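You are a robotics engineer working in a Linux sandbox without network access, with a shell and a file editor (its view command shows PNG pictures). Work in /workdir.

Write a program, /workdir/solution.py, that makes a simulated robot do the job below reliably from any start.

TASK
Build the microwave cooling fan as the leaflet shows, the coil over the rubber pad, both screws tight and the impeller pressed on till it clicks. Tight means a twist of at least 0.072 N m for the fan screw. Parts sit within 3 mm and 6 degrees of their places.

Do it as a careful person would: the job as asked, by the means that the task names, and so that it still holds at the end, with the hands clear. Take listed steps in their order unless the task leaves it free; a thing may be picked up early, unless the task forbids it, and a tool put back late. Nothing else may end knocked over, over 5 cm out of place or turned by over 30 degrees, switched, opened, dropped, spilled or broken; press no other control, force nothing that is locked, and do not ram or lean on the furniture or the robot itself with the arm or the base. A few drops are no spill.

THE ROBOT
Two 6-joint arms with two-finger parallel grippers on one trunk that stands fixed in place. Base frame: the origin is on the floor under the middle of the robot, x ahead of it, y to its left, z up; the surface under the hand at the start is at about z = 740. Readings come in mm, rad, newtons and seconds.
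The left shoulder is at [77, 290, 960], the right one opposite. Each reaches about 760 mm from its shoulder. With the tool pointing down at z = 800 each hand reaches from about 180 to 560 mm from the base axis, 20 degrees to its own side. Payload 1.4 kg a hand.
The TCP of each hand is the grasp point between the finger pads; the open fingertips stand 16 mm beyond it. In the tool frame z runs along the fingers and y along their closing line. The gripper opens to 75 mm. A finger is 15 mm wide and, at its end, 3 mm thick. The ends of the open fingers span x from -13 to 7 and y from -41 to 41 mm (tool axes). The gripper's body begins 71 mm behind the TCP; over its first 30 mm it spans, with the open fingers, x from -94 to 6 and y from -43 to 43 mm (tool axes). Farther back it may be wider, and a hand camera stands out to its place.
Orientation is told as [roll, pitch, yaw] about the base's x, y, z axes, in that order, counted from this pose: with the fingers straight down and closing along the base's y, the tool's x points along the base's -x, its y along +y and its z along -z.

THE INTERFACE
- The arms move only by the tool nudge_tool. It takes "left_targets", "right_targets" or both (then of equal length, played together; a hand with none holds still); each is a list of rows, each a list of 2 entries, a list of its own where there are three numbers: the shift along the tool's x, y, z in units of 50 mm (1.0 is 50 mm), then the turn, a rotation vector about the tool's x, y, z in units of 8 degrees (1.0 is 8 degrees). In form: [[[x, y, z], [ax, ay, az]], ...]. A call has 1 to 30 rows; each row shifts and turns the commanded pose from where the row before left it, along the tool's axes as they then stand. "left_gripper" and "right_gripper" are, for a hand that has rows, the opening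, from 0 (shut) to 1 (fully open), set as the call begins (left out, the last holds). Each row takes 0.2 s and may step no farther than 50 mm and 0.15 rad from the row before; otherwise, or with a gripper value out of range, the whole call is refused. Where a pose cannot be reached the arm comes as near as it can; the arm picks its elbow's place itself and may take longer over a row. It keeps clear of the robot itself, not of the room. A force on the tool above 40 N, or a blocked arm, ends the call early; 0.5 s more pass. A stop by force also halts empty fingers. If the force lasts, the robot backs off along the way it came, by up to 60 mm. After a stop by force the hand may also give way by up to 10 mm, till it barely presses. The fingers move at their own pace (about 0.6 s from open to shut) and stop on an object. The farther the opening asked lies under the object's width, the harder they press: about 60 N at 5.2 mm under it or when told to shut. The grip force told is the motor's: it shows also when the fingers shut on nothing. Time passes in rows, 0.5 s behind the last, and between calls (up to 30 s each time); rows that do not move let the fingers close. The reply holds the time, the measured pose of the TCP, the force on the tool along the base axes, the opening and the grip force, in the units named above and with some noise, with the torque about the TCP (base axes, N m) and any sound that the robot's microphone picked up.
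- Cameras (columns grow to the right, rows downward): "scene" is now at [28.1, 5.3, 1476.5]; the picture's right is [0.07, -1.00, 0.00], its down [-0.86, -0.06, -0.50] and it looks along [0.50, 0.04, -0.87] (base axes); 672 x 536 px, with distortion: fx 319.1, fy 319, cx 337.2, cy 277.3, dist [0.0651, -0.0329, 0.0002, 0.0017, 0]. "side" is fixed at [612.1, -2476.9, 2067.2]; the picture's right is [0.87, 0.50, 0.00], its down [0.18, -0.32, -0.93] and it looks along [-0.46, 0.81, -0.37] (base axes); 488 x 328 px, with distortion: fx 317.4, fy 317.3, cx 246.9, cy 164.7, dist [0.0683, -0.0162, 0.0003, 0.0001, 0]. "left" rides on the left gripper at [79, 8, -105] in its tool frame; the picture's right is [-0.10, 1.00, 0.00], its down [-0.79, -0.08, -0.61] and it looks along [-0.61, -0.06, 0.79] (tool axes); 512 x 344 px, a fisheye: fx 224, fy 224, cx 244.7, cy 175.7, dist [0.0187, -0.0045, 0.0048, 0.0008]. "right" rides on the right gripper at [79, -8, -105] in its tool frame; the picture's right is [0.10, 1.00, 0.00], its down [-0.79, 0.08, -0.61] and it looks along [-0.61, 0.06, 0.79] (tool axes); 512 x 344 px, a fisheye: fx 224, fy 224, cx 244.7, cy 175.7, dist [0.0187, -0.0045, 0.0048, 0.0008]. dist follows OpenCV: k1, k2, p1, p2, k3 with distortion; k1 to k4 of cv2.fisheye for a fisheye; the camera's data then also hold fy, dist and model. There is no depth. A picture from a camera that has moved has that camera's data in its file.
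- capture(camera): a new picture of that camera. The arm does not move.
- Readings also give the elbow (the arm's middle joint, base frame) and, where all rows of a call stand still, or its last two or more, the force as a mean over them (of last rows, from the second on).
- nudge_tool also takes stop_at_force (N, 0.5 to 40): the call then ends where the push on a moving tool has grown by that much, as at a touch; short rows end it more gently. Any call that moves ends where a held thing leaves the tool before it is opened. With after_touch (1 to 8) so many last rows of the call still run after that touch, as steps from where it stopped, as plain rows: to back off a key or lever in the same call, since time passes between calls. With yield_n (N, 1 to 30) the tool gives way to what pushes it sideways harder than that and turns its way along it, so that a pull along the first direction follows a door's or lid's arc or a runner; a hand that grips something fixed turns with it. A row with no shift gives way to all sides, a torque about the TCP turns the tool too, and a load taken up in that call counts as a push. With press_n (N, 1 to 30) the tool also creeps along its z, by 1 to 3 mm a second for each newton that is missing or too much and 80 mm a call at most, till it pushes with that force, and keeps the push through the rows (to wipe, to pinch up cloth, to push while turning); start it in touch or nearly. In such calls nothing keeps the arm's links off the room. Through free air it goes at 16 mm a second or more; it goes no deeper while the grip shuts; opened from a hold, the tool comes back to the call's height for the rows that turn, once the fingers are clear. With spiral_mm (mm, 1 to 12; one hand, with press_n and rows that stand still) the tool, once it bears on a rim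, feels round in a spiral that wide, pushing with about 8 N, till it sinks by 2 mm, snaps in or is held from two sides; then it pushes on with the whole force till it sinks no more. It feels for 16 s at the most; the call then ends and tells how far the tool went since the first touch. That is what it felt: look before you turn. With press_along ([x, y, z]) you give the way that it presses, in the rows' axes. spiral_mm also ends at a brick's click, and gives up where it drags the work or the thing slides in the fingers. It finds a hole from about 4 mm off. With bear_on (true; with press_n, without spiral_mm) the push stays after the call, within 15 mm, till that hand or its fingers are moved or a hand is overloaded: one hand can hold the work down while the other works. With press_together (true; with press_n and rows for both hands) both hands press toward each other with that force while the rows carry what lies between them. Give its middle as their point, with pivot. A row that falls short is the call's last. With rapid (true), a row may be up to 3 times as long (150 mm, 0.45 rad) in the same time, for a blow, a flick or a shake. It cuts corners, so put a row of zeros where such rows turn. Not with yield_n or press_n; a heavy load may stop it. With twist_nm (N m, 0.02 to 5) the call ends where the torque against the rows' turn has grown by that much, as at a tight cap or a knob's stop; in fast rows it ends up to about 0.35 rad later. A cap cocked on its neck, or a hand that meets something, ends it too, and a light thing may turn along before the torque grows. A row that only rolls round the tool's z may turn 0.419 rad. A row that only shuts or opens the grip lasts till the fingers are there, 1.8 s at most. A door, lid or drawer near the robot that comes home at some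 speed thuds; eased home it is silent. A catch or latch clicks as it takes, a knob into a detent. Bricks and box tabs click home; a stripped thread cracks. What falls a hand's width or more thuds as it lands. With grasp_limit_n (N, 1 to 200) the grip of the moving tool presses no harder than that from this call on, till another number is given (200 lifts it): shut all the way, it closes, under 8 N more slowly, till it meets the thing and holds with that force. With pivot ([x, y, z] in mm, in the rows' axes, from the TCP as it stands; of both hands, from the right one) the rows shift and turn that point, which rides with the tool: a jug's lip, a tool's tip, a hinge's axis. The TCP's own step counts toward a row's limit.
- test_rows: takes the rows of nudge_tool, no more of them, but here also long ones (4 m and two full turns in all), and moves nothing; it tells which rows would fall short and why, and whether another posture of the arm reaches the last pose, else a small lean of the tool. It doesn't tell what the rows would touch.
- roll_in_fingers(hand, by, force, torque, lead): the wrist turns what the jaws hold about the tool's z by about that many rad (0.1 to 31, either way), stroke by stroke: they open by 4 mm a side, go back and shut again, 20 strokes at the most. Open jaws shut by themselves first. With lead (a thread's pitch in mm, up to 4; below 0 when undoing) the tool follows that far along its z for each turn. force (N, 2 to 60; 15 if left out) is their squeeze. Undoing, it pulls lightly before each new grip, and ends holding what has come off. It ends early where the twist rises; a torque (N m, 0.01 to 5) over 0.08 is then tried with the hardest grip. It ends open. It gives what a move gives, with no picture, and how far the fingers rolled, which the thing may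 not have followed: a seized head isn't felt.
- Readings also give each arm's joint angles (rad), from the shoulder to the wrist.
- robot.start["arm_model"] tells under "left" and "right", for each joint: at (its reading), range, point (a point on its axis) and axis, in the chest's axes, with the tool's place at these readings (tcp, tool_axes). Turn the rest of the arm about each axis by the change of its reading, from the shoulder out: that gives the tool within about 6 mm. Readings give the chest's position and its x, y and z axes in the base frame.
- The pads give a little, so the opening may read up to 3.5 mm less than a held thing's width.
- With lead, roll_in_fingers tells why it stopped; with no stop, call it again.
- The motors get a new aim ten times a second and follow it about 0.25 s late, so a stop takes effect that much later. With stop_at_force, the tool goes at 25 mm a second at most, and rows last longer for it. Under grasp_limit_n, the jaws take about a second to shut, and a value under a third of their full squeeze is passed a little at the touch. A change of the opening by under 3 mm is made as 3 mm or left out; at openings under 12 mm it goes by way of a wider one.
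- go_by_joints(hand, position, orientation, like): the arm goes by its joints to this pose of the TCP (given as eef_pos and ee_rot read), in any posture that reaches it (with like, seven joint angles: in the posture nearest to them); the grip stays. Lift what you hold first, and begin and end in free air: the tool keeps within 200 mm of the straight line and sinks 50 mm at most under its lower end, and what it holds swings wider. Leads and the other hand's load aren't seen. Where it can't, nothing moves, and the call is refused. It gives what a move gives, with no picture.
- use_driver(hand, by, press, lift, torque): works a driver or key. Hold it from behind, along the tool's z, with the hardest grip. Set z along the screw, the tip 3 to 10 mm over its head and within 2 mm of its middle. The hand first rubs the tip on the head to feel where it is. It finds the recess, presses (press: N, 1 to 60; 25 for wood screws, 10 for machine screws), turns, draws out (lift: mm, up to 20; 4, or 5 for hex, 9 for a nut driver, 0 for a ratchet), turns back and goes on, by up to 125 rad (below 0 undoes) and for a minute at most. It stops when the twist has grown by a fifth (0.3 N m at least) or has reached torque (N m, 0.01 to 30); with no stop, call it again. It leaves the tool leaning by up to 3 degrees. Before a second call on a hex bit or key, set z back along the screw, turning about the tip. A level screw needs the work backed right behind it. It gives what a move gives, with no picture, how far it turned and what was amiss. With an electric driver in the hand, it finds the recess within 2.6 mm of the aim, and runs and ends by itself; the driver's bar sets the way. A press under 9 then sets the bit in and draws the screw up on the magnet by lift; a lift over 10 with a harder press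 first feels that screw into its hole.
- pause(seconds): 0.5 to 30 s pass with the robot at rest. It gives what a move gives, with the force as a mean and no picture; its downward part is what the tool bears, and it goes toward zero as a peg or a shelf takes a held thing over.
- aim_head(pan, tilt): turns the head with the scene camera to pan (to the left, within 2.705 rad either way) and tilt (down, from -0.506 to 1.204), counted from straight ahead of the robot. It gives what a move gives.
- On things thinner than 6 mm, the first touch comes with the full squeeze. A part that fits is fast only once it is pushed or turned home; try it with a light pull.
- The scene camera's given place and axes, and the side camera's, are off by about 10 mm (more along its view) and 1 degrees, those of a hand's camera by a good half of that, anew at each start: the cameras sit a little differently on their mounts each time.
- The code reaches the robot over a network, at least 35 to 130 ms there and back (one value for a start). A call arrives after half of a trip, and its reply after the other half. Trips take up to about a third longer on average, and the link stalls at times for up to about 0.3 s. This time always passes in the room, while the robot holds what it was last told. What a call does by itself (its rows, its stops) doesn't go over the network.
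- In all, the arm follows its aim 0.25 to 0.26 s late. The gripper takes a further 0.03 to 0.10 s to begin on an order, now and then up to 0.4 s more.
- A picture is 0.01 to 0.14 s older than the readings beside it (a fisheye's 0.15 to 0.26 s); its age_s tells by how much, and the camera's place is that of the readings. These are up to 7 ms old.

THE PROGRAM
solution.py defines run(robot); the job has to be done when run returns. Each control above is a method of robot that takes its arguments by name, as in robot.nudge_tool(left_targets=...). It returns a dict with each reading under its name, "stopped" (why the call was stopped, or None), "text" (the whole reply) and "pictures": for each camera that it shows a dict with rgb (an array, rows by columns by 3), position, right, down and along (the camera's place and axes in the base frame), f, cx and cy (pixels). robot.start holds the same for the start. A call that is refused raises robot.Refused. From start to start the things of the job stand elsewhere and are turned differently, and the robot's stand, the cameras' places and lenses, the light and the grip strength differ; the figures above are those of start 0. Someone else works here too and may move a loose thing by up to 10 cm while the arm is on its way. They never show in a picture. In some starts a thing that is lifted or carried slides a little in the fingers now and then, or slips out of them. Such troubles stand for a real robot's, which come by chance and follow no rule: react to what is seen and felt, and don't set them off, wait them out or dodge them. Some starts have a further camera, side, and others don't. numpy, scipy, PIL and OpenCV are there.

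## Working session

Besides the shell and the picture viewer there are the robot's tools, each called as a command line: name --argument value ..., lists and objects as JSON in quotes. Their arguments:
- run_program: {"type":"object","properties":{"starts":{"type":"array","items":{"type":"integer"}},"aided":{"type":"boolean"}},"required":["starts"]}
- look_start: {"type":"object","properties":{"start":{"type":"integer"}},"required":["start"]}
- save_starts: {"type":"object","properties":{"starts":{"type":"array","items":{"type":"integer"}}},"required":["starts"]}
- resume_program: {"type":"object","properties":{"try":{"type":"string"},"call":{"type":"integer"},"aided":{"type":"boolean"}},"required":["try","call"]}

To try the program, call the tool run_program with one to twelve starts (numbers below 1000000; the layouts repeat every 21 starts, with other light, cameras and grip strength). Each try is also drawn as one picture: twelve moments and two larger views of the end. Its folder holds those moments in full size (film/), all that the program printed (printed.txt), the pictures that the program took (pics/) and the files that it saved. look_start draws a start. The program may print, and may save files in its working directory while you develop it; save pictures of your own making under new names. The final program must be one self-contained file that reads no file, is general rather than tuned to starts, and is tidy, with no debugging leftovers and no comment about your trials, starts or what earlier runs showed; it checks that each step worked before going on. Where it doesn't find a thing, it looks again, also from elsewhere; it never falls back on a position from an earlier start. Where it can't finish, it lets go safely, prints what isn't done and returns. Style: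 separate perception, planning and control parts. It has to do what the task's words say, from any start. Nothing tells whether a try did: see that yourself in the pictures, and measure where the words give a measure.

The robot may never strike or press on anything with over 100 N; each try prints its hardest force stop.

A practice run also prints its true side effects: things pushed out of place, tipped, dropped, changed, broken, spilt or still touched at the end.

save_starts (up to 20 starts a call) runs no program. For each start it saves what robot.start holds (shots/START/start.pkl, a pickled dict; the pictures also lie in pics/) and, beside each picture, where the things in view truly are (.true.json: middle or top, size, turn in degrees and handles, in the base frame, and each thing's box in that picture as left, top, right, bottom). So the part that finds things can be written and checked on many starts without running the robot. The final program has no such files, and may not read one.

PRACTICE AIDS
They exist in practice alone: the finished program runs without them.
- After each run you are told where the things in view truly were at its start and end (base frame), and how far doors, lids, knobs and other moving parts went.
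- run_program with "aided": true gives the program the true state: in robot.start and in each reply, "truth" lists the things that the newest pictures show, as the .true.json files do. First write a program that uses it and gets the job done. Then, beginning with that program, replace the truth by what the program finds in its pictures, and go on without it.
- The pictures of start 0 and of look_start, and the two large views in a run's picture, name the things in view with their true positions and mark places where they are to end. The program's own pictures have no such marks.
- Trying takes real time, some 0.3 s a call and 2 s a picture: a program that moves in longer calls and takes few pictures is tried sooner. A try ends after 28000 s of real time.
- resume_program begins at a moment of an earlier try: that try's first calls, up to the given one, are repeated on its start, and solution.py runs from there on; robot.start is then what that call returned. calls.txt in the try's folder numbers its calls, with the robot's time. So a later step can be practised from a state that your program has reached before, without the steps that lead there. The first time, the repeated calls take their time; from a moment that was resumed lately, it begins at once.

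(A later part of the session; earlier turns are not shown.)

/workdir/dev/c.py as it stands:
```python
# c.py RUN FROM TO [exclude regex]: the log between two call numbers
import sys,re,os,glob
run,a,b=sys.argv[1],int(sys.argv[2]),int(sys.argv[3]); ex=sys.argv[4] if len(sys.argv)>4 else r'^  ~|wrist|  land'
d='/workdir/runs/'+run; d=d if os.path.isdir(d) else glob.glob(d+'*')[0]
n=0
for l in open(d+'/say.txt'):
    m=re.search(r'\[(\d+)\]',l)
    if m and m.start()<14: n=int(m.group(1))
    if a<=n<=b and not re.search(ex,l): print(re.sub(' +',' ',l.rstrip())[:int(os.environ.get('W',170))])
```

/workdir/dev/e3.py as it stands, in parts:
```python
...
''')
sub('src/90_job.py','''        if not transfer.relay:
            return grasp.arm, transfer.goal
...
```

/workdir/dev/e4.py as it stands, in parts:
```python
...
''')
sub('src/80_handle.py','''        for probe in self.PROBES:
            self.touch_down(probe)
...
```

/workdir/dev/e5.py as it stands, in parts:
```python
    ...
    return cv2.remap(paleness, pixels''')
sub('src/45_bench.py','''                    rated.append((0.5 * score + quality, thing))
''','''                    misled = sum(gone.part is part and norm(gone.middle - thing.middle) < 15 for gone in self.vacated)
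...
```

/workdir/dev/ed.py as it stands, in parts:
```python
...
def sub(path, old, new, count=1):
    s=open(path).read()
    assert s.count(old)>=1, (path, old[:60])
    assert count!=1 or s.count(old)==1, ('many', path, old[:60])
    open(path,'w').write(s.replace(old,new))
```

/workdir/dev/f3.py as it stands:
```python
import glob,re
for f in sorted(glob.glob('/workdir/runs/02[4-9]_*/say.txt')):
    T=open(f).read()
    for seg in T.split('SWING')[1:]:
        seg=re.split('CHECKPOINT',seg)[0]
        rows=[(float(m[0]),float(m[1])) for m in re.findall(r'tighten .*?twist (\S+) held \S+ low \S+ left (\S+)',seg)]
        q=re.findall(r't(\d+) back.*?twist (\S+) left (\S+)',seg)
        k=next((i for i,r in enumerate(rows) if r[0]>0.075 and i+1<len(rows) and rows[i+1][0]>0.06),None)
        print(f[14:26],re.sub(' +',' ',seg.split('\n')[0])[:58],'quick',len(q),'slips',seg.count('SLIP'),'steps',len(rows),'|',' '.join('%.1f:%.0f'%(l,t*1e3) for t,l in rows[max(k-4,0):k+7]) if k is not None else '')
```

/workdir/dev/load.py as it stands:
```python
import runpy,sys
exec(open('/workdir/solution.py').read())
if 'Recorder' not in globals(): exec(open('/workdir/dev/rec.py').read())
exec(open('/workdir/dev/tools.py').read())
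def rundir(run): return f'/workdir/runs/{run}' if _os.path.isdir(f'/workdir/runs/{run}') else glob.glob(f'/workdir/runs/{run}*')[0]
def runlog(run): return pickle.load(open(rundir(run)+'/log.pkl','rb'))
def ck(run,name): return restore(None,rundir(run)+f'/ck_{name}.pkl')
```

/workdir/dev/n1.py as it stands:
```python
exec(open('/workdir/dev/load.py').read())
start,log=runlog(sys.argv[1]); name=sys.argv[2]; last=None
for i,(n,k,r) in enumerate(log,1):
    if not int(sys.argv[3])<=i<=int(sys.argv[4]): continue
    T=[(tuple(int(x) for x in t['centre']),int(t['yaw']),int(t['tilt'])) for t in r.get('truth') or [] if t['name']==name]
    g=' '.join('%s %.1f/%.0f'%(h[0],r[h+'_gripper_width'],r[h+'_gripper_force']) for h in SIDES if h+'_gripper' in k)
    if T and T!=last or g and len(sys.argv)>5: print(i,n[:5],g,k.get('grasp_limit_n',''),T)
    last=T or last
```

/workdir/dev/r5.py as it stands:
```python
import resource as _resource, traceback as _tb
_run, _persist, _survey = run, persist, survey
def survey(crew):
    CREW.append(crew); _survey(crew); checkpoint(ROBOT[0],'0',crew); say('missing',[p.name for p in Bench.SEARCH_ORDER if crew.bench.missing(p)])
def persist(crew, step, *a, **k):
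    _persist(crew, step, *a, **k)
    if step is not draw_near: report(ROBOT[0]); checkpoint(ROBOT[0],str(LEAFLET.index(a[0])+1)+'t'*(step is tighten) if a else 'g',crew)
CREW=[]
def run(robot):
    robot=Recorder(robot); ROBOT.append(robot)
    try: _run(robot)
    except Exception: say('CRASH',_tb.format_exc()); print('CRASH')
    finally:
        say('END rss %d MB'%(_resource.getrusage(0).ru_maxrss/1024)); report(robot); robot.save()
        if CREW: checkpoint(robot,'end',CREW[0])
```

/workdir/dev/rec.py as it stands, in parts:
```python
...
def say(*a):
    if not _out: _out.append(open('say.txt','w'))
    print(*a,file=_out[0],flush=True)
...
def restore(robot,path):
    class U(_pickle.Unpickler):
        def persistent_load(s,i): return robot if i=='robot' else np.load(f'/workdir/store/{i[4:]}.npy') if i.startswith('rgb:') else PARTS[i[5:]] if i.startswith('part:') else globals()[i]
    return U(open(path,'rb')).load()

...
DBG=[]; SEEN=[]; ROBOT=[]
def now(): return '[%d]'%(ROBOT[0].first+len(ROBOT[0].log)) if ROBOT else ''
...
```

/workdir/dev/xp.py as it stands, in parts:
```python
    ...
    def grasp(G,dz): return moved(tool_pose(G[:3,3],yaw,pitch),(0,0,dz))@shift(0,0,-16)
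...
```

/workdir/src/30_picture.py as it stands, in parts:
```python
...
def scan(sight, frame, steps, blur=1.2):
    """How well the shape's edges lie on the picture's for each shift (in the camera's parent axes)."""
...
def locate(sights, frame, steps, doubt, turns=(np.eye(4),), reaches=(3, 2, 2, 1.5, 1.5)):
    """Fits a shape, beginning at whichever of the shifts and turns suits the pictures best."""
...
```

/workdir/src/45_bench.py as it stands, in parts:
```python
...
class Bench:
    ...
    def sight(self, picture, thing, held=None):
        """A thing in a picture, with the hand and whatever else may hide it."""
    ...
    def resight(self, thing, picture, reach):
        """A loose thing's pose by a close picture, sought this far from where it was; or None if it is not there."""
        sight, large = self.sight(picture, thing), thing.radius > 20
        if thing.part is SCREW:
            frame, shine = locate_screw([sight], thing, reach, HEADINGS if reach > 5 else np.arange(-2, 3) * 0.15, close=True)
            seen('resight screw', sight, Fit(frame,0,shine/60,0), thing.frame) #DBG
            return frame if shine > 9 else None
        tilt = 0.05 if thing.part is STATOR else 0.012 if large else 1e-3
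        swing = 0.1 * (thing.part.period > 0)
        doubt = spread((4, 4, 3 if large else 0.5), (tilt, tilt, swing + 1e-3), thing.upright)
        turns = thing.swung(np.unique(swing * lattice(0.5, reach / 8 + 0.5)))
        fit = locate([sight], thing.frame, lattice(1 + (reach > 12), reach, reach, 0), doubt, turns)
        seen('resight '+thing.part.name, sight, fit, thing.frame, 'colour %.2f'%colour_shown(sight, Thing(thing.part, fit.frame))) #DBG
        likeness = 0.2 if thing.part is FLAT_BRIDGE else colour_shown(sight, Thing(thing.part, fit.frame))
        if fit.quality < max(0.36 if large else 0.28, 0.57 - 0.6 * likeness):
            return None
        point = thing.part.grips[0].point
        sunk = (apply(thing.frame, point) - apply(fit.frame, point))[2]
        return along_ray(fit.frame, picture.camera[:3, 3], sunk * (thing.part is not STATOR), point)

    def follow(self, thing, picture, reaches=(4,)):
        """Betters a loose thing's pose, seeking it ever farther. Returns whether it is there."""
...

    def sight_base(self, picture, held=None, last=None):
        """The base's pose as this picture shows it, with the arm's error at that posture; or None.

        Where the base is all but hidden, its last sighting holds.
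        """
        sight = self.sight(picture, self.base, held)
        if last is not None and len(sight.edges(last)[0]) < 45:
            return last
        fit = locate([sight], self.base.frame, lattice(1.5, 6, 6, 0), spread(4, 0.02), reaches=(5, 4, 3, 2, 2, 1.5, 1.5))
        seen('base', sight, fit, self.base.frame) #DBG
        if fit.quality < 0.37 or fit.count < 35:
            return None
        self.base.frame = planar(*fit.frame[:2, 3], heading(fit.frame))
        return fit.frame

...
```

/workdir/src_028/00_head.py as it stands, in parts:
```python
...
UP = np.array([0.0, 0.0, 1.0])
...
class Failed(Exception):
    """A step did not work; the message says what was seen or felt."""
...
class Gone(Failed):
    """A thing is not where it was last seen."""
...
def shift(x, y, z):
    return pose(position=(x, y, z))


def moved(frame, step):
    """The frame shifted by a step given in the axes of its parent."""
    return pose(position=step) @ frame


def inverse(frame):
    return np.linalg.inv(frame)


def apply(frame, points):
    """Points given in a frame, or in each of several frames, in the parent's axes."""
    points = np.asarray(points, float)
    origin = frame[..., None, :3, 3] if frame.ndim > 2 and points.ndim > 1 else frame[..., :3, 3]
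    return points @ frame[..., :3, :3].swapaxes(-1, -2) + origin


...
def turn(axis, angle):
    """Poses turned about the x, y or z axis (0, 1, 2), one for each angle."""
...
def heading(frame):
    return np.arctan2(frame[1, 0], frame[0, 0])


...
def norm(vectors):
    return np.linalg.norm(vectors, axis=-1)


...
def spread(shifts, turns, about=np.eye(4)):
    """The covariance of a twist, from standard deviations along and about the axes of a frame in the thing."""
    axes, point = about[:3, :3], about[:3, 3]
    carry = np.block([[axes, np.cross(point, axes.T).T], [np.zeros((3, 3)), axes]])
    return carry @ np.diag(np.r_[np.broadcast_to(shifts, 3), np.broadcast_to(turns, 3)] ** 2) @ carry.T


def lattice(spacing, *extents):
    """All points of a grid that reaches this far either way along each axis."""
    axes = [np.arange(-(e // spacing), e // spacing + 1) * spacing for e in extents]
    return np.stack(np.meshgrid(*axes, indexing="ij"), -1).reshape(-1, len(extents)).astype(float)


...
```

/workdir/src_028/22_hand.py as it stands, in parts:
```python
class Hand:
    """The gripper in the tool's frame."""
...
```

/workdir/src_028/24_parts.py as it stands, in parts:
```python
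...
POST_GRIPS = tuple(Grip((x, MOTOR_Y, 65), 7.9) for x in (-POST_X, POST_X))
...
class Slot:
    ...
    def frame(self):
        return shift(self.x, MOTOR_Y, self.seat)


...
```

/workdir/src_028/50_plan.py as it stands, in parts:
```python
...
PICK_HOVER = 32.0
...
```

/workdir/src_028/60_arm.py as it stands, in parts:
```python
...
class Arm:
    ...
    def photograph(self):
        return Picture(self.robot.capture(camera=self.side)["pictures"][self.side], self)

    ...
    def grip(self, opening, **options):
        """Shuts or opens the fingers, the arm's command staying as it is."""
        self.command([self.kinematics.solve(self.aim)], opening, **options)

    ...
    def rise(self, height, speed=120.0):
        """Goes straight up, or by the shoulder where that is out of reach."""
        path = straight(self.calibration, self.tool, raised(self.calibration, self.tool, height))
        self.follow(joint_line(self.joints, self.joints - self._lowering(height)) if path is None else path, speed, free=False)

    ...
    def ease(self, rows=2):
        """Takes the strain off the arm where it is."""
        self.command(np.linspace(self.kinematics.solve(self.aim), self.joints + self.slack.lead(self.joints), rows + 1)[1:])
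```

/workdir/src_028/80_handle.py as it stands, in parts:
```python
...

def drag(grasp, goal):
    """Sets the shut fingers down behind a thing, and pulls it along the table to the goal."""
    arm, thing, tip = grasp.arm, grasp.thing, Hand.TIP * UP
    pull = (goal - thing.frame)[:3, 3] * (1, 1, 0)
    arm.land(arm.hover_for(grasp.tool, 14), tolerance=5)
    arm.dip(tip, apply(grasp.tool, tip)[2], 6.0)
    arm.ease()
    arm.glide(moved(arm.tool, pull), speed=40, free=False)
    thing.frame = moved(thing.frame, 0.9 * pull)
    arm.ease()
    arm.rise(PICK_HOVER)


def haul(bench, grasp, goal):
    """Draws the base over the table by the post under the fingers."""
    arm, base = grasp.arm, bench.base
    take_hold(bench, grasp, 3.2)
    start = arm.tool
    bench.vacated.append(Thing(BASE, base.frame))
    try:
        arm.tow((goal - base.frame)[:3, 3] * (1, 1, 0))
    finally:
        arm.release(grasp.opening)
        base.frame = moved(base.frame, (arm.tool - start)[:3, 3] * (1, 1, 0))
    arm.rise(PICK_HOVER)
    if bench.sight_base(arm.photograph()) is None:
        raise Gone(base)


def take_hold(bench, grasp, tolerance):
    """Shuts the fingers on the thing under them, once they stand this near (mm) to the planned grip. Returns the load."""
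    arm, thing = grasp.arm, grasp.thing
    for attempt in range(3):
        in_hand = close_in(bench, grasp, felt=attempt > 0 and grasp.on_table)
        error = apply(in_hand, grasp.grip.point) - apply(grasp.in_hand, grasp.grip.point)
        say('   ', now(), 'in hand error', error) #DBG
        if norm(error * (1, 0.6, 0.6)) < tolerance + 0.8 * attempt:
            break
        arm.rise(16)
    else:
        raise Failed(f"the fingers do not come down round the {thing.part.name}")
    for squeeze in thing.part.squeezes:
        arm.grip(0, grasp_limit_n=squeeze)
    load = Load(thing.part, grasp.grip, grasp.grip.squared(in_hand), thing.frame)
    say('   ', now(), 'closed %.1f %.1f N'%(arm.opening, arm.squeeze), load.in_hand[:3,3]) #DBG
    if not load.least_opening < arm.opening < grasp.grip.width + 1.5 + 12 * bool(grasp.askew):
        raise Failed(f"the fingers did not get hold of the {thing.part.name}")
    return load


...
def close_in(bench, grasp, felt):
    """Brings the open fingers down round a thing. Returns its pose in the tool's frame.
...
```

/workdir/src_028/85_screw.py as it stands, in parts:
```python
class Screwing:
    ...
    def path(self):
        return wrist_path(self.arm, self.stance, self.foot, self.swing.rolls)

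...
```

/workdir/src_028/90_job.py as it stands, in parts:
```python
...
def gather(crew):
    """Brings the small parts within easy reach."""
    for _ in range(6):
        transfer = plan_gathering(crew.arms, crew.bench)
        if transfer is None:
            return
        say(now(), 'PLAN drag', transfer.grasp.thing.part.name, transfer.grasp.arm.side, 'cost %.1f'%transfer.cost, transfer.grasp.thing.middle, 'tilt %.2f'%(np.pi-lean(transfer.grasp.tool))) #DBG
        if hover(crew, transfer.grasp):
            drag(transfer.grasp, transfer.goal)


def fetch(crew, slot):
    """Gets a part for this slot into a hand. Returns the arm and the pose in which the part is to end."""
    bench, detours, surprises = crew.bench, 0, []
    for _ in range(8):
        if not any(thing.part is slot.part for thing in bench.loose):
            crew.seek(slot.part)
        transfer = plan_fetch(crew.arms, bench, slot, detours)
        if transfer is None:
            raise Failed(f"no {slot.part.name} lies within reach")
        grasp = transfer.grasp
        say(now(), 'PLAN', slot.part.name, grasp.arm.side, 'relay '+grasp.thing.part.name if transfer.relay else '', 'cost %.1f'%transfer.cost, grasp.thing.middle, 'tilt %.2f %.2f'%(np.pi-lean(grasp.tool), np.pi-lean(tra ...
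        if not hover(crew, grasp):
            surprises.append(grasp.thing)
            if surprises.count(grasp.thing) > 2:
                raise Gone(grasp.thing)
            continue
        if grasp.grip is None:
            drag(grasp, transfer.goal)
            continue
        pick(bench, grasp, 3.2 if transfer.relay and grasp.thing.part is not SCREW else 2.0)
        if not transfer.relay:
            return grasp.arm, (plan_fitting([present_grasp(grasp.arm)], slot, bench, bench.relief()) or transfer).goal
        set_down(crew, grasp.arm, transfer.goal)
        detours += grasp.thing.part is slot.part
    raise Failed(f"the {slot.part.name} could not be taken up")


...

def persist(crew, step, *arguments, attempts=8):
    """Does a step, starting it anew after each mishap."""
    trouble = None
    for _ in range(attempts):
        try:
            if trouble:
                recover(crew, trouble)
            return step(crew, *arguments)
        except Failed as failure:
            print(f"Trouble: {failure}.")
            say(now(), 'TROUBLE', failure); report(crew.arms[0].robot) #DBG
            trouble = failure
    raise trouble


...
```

```bash
cd /workdir && python - <<'E'
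import sys; sys.path.insert(0,'dev')
from ed import sub
sub('src/45_bench.py','''            return frame if shine > 9 else None''','''            return frame if shine > max(48 - 100 * scan(sight, frame, np.zeros((1, 3)))[0], 0) else None''')
sub('src/45_bench.py','''    def sight_base(self, picture, held=None, last=None):
        """The base's pose as this picture shows it, with the arm's error at that posture; or None.
''','''    def sight_base(self, picture, held=None, last=None, turns=(np.eye(4),)):
        """The base's pose as this picture shows it, with the arm's error at that posture; or None.
''')
sub('src/45_bench.py','''lattice(1.5, 6, 6, 0), spread(4, 0.02), reaches=(5, 4, 3, 2, 2, 1.5, 1.5))''','''lattice(1.5, 6, 6, 0), spread(4, 0.02), turns, (5, 4, 3, 2, 2, 1.5, 1.5))''')
sub('src/80_handle.py','''    if bench.sight_base(arm.photograph()) is None:
        raise Gone(base)''','''    post = shift(*grasp.grip.point)
    if bench.sight_base(arm.photograph(), turns=post @ turn(2, np.linspace(-0.8, 0.8, 41)) @ inverse(post)) is None:
        raise Gone(base)''')
sub('src/80_handle.py','''def drag(grasp, goal):''','''def drag(bench, grasp, goal):''')
sub('src/80_handle.py','''    arm.ease()
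    arm.rise(PICK_HOVER)


def haul''','''    arm.ease()
    arm.rise(PICK_HOVER)
    if not bench.follow(thing, arm.photograph(), (9, 24)):
        raise Gone(thing)


def haul''')
sub('src/90_job.py','drag(transfer.grasp, transfer.goal)','drag(crew.bench, transfer.grasp, transfer.goal)')
sub('src/90_job.py','drag(grasp, transfer.goal)','drag(bench, grasp, transfer.goal)')
sub('src/90_job.py','attempts=8','attempts=12')
sub('src/80_handle.py','''    arm, thing = grasp.arm, grasp.thing
    for attempt in range(3):
        in_hand = close_in(bench, grasp, felt=attempt > 0 and grasp.on_table)
        error = apply(in_hand, grasp.grip.point) - apply(grasp.in_hand, grasp.grip.point)
        say('   ', now(), 'in hand error', error) #DBG
        if norm(error * (1, 0.6, 0.6)) < tolerance + 0.8 * attempt:
            break
        arm.rise(16)
    else:
        raise Failed(f"the fingers do not come down round the {thing.part.name}")
''','''    arm, thing, height = grasp.arm, grasp.thing, grasp.thing.frame[2, 3]
    for attempt in range(3):
        in_hand = close_in(bench, grasp, felt=attempt > 0 and grasp.on_table)
        error = apply(in_hand, grasp.grip.point) - apply(grasp.in_hand, grasp.grip.point)
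        say('   ', now(), 'in hand error', error) #DBG
        is_near = norm(error * (1, 0.6, 0.6)) < tolerance + 0.8 * attempt
        if is_near:
            break
        arm.rise(16)
    thing.frame = moved(thing.frame, (height - thing.frame[2, 3]) * UP)
    if not is_near:
        raise Failed(f"the fingers do not come down round the {thing.part.name}")
''')
E
./build.sh dev/rec.py; cat > t.py <<'E'
exec(open('/workdir/dev/load.py').read())
import re
for d in sorted(glob.glob('/workdir/runs/028*')):
    L=open(d+'/say.txt').read().split('\n')
    for i,l in enumerate(L):
        if '~' in l and ' base ' in l and 'tow' in L[i-1]:
            n=int(l.split('[')[1].split(']')[0]); tag,sight,fit,before=restore(None,sorted(glob.glob(d+'/seen/%04d_*.pkl'%n))[0])
            g=min(POST_GRIPS,key=lambda g:norm((apply(before,g.point)-apply(sight.picture.tool,Hand.PAD))[:2])); post=shift(*g.point); t0=time.process_time()
            f=locate([sight],before,lattice(1.5,6,6,0),spread(4,.02),post@turn(2,np.linspace(-.8,.8,41))@inverse(post),(5,4,3,2,2,1.5,1.5))
            print(d[-3:],n,'q %.2f -> %.2f n%d'%(fit.quality,f.quality,f.count),'yaw %.0f'%np.degrees(heading(f.frame)),L[i-1][-18:],'%.1fs'%(time.process_time()-t0))
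E
python t.py; W=140 python dev/c.py 028_start317 480 492 'wrist|land|>>' | head -14;  W=140 python dev/c.py 028_start333 108 116 'wrist|land|>>' | head
```

```text
315 282 q 0.20 -> 0.69 n268 yaw 61  776.0], 61.0, 0)] 0.1s
321 95 q 0.16 -> 0.59 n324 yaw -53 776.0], -51.0, 0)] 0.1s
323 180 q 0.23 -> 0.74 n314 yaw 122 776.0], 123.0, 0)] 0.1s
327 94 q 0.38 -> 0.75 n322 yaw 84  776.0], 83.0, 0)] 0.1s
329 94 q 0.27 -> 0.62 n329 yaw 19  776.0], 20.0, 0)] 0.1s
331 91 q 0.68 -> 0.68 n322 yaw 159 776.0], 160.0, 0)] 0.1s
333 98 q 0.24 -> 0.59 n317 yaw 162 776.0], 164.0, 0)] 0.1s
333 289 q 0.27 -> 0.64 n251 yaw 169 776.0], 171.0, 0)] 0.1s
335 99 q 0.16 -> 0.65 n309 yaw 21  776.0], 21.0, 0)] 0.1s
335 280 q 0.77 -> 0.77 n272 yaw 20  776.0], 20.0, 0)] 0.1s
 [482] contact above 0.8
 ~ [482] resight screw q0.59 n0 d [-0.8 0.8 0. ] [ 0 0 45]
 [482] in hand error [ 0.42 -1.03 0.86]
 [484] closed 7.8 51.2 N [11.14 -0. 25.86]
 [485] lifted 7.4 49.5 N (z27 y-140 t79)
 ~ [486] settled screw q0.43 n0 d [-1.8 0.8 -0.7] [-4 15 79] lean [-0.08 -0. 0. ]
 ~ [488] held screw q0.71 n44 d [-0.4 0.2 -0.4] [-2 0 2] [11.55 -1.11 26.8 ]
 ~ [488] base q0.90 n91 d [ 1.3 -0.9 -0.2] [-3 6 3]
 ~ [488] built blue bridge q0.69 n160 d [-0.6 -0.2 -0. ] [ 0 0 -7] colour 0.54
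 [488] look: off entry [ 0.6 1.49 45.35] turn [-6. -6. 1.] open 7.4 (z128 y32 t1)
 ~ [490] held screw q0.62 n44 d [-0. 0. -0.] [0 0 0] [11.5 -1.08 26.75]
 ~ [490] base q0.83 n130 d [-0.1 -0.7 0.4] [2 5 1]
 ~ [490] built blue bridge q0.63 n141 d [0.1 0.1 0. ] [ 0 0 -3] colour 0.46
 [490] look: off entry [ 1.65 -1.27 5.84] turn [-9. 4. -0.] open 7.4 (z89 y32 t1)
 ~ [108] base q0.31 n334 d [-0.7 -6.6 -1.6] [ 10 -4 -19]
 ~ [108] base q0.28 n336 d [-0.5 -1.7 0.7] [ -9 -6 -12]
 ~ [108] base q0.27 n320 d [-7.1 -5.1 0.3] [ -3 0 -25]
 truth: base [546.0, 117.0, 776.0] 164.0 0
CHECKPOINT g call 108 t 208.6 cpu 23
[108] PLAN grommet left cost 2.2 [312.92 179.39 745.05] tilt 0.50 0.50 J6 1.3 -0.6 bend 2.21 0.87 grip 18 askew -0.00
 ~ [110] resight grommet q0.77 n87 d [ 1.4 -2.7 -0.3] [0 0 0] colour 0.67
 ~ [112] resight grommet q0.74 n87 d [ 0.9 0.4 -0.3] [0 0 0] colour 0.66
 [115] contact above 1.6
 ~ [115] resight grommet q0.67 n87 d [ 0.6 -2.1 -0.3] [0 0 0] colour 0.69
```

```bash
cd /workdir && W=150 python dev/c.py 028_start317 491 498 'wrist|land|~' | head -14;  W=140 python dev/c.py 028_start333 115 117 'wrist|land|>>' | tail -4; python dev/n1.py 028_start333 'rubber grommet' 110 120 1 | cut -c1-150; cat dev/st.py | head -30
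```

```text
 [492] trim miss 0.08 probe 0.0
 [493] dip depth 3.9 [-0.36 0.88]
 [494] rub depth 8.5 [-1.04 -0.02]
 [495] look: off entry [-0.55 -0.9 -7.88] turn [-1. 16. 3.] open 7.4 (z75 y31 t0)
 [495] let go at [-0.55 0.11 2.15]
 [115] in hand error [ 0.62 -0.26 -0.34]
 [116] closed 29.8 7.5 N [ 4.21 0. 18.34]
[116] TROUBLE the fingers did not get hold of the grommet
 truth: base [546.0, 117.0, 776.0] 164.0 0
110 captu   [((302, 187, 745), -136, 0)]
116 nudge l 29.8/8 10 [((302, 187, 745), -136, 0)]
117 nudge   [((302, 187, 745), -136, 1)]
118 nudge l 37.0/0 200.0 [((302, 187, 745), -136, 0)]
120 nudge l 40.0/0  [((302, 187, 745), -136, 0)]
import sys,re,glob
for f in sorted(glob.glob(f'/workdir/runs/{sys.argv[1]}*/say.txt')):
    out=[]; last=''
    for l in open(f):
        n=lambda s:[float(x) for x in re.findall(r'-?\d+\.?\d*',s)]
        if ' PLAN ' in l and 'PLAN drag' not in l:
            m=re.search(r'PLAN (.*?) (left|right) (relay)?.*tilt (\S+) (\S+) J6 (\S+)',l); out.append('\n %s %s %s%s t%s/%s j%s:'%(l.split()[0],m[1][:6],m[2][0],' RELAY' if m[3] else '',m[4],m[5],m[6]))
        elif 'contact above' in l: out.append('c%.1f'%n(l)[-1])
        elif 'trim miss' in l: v=n(l); out.append('| m%.1f d%.1f'%(v[1],v[2])); last='dip' if v[2]<3.5 else ''
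        elif 'rub depth' in l: out.append('r%.1f'%n(l)[1])
        elif 'look: off' in l and last=='dip': out.append('L%.1f'%-n(l)[3]); last=''
        elif '] seat' in l: out.append('s%.1f'%n(l)[3])
        elif 'TROUBLE' in l: out.append('!'+l.strip().replace('TROUBLE the','')[:44])
    print(f.split('/')[3],*out)
```

```bash
cd /workdir && python - <<'E'
import sys; sys.path.insert(0,'dev')
from ed import sub
sub('src/80_handle.py','''        arm.grip(0, grasp_limit_n=squeeze)
''','''        arm.grip(0, grasp_limit_n=squeeze)
        if arm.opening > grasp.span + 4:
            arm.ease()
            arm.grip(0)
''')
E
./build.sh dev/rec.py && timeout 300 python dev/fake.py 0 1 2>&1 | tail -3; ./build.sh dev/rec.py dev/r5.py && rm -rf src_029 && cp -r src src_029
```

```text
base [538.38 -88.99 740.  ]
fit the grommet t 69 calls 43 cpu 6
```

```bash
cd /workdir && python dev/f3.py 027 2>&1 | cut -c1-220 | tail -30; cat src/55_swing.py
```

```text
027_start308  right [-0.3 0.4] [0.18 0. 1.96 4.54 0.76] quick 17 slips 0 steps 0 | 
027_start308  right [-0.3 0.4] [0.18 0. 1.96 4.55 0.76] quick 0 slips 0 steps 0 | 
027_start308  right [-0.3 0.4] [0.24 0. 1.47 3.27 0.9 ] quick 1 slips 0 steps 0 | 
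027_start308  right [-0.3 0.4] [0.24 0. 1.47 3.28 0.9 ] quick 1 slips 0 steps 0 | 
027_start308  right [-0.2 0.3] [0.3 0. 1.37 2.61 1.03] quick 0 slips 0 steps 0 | 
027_start308  right [-0.2 0.3] [0.3 0. 1.37 2.61 1.03] quick 2 slips 0 steps 0 | 
027_start310  left [-0.4 0.4] [0.18 0. 1.77 2.97 0.71] quick 49 slips 0 steps 14 | 0.7:37 0.5:57 0.3:37 0.1:107 0.0:97 0.0:37 -0.1:-13 -0.3:117 -0.3:107 -0.4:77
027_start310  left [-0.4 0.4] [0.12 0. 2.29 1.84 0.96] quick 48 slips 0 steps 12 | -0.1:35 -0.1:15 -0.4:65 -0.5:75 -0.6:155 -0.7:125 -0.7:155 -0.7:95
027_start312  left [-0.5 0. ] [0.3 0.08 0.88 1.69 0.69] quick 43 slips 0 steps 8 | 
027_start312  left [-0.4 0.1] [0.3 0.08 1.03 1.16 0.62] quick 2 slips 0 steps 0 | 
027_start312  left [-0.4 0.1] [0.3 0.08 1.03 1.25 0.62] quick 1 slips 0 steps 0 | 
027_start312  left [-0.4 0.1] [0.3 0.08 1.04 1.24 0.6 ] quick 30 slips 0 steps 0 | 
027_start312  left [-0.4 0.1] [0.3 0.08 1.03 1.25 0.61] quick 2 slips 0 steps 0 | 
027_start312  left [-0.5 0. ] [0.36 0.08 0.39 0.79 0.78] quick 3 slips 0 steps 5 | 
027_start312  right [0. 0.5] [ 0.3 -0.08 0.97 1.02 0.43] quick 2 slips 0 steps 5 | 0.4:80 0.3:180 0.2:-10 -0.0:120 -0.1:160
027_start312  right [-0.3 0.3] [0.24 0. 1.66 3.05 0.79] quick 59 slips 0 steps 0 | 
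027_start312  right [-0.3 0.3] [0.24 0. 1.66 3.04 0.72] quick 1 slips 0 steps 0 | 
027_start312  left [-0.3 0.3] [0.24 0. 1.62 3.29 0.89] quick 0 slips 0 steps 0 | 
027_start312  right [-0.3 0.3] [0.24 0. 1.66 3.02 0.73] quick 0 slips 0 steps 0 | 
027_start312  left [-0.3 0.3] [0.24 0. 1.62 3.3 0.9 ] quick 0 slips 0 steps 0 | 
027_start312  right [-0.3 0.3] [0.3 0. 1.2 3.71 0.88] quick 2 slips 0 steps 0 | 
027_start312  left [-0.3 0.3] [0.3 0. 1.15 4.02 1.02] quick 0 slips 0 steps 0 | 
027_start312  right [-0.3 0.3] [0.3 0. 1.2 3.73 0.88] quick 0 slips 0 steps 0 | 
027_start313  right [-0.7 0.8] [0. 0. 2.69 2.25 0.8 ] quick 23 slips 0 steps 25 | -1.0:58 -1.2:48 -1.3:58 -1.4:58 -1.5:78 -1.6:118 -1.7:78 -1.8:88 -1.9:38 -1.9:58 -2.0:138
027_start313  right [-2. -0.7] [-0.06 -0.08 2.9 2.99 0.93] quick 27 slips 0 steps 26 | -1.5:29 -1.8:79 -1.9:29 -2.1:39 -2.3:129 -2.4:129 -2.4:79 -2.5:19 -2.7:99 -2.7:59 -2.9:99
027_start314  left [-0.4 0.5] [0.12 0. 2.23 1.49 0.96] quick 42 slips 0 steps 13 | -0.8:71 -0.9:91 -0.9:51 -1.0:-69 -1.2:121 -1.3:111 -1.3:111 -1.3:121 -1.4:141
027_start314  right [-0.4 0.4] [0.12 0. 2.31 1.01 0.98] quick 0 slips 0 steps 5 | -1.4:120 -1.5:140 -1.5:60 -1.6:60 -1.6:170
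027_start314  right [-0.1 0.6] [ 0.18 -0.08 1.49 1.94 0.79] quick 35 slips 0 steps 0 | 
027_start314  right [-0.4 0.4] [0.12 0. 2.31 1.38 0.62] quick 13 slips 0 steps 0 | 
027_start314  left [-0.3 0.3] [0.18 0. 2.04 1.22 0.74] quick 7 slips 0 steps 10 | 0.1:16 0.1:36 -0.2:16 -0.5:-14 -0.5:96 -0.5:106 -0.6:146 -0.6:26 -0.9:156


# ======================================================================
# Planning: turning a screw with the wrist
# ======================================================================

SCREW_PAD = np.array([2.5, 0.0, 14.0])
SCREW_OPENING = 15.5


@dataclass
class Swing:
    """A posture round a screw, and the range of the last joint over which the wrist alone can turn it."""

    arm: object
    joints: np.ndarray
    rolls: np.ndarray
    cost: float


def wrist_path(arm, joints, axis, rolls):
    """Postures that differ in the wrist alone, one for each roll, and keep the pads on a vertical axis."""
    path = np.tile(joints, (len(rolls), 1))
    path[:, 5] = rolls
    for _ in range(5):
        pads = apply(arm.calibration.tool(path), SCREW_PAD)
        effects = arm.calibration.jacobian(path, pads)[:, :2, 3:5]
        path[:, 3:5] += np.linalg.solve(effects, (axis - pads)[:, :2, None])[..., 0]
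    return path


def plan_swing(arm, foot, obstacles, relief):
    """The best strokes round a screw that stands on this spot, among these points of the assembly; or None."""
    outward = foot - arm.kinematics.root
    facing = turn(2, np.arctan2(outward[1], outward[0]))
    upright = turn(1, -np.arctan2(Kinematics.HAND[0] + SCREW_PAD[0], Kinematics.HAND[2] + SCREW_PAD[2])) @ TOOL_DOWN
    rolls, swings = np.arange(-2.0, 2.05, 0.1), []
    for forward, sideways in itertools.product(np.arange(-0.12, 0.45, 0.06), (-0.08, 0, 0.08)):
        tool = shift(*foot + 3 * UP) @ facing @ turn(1, -forward) @ turn(0, sideways) @ upright @ shift(*-SCREW_PAD)
        joints, margin = arm.calibration.joints(tool)
        if min(margin, arm.calibration.joints(moved(tool, 18 * UP))[1]) < 0.025:
            continue
        path = wrist_path(arm, joints, foot, rolls)
        tools = arm.calibration.tool(path)
        lowest = Hand.lowest(tools, SCREW_OPENING)
        highest = apply(tools, [(SCREW_PAD[0], y, Hand.TIP + Hand.SKIN) for y in (-4.3, 4.3)])[..., 2].max(-1)
        tools[:, 2, 3] += foot[2] - lowest
        room = Hand.shape(SCREW_OPENING).distance(apply(inverse(tools), obstacles)).min(-1)
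        usable = (room > 0.3) & (arm.kinematics.margin(path) > 0.02) & (relief.grade(moved(tools, 35 * UP), SCREW_OPENING) > 0)
        stretch = 4 * max(1 - arm.kinematics.bend(joints) / 0.7, 0)
        shunned = np.zeros(len(path)) + 0.3 * mishap_cost(arm, path)
        for first, last in itertools.combinations(range(len(rolls)), 2):
            window = slice(first, last + 1)
            if 5 <= last - first <= 18 and usable[window].all():
                cover = SCREW_HEAD - highest[window].max() + lowest[window].min()
                cost = (15 / (last - first) + 0.8 * max(3.2 - cover, 0) ** 2 + stretch ** 2
                        + 0.25 * max(2.5 - room[window].min(), 0) ** 2 + shunned[window].max())
                swings.append(Swing(arm, path[(first + last) // 2], rolls[window], cost))
                swings[-1].info=(forward,sideways,cover,room[window].min(),arm.kinematics.bend(joints)) #DBG
    return cheapest(swings)


def plan_screwing(arms, bench, slot):
    """The best way to turn a screw that stands in its place in the assembly, or None."""
    others = [thing for thing, its_slot in zip(bench.assembly[1:], bench.built) if its_slot != slot]
    foot = apply(bench.base.frame, np.r_[slot.frame[:2, 3], BRIDGE_TOP])
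    points = np.vstack([apply(thing.frame, thing.part.shape.skin) for thing in others])
    obstacles = points[points[:, 2] > foot[2] + 1.5][::3]
    return cheapest(plan_swing(arm, foot, obstacles, bench.relief()) for arm in arms)
```

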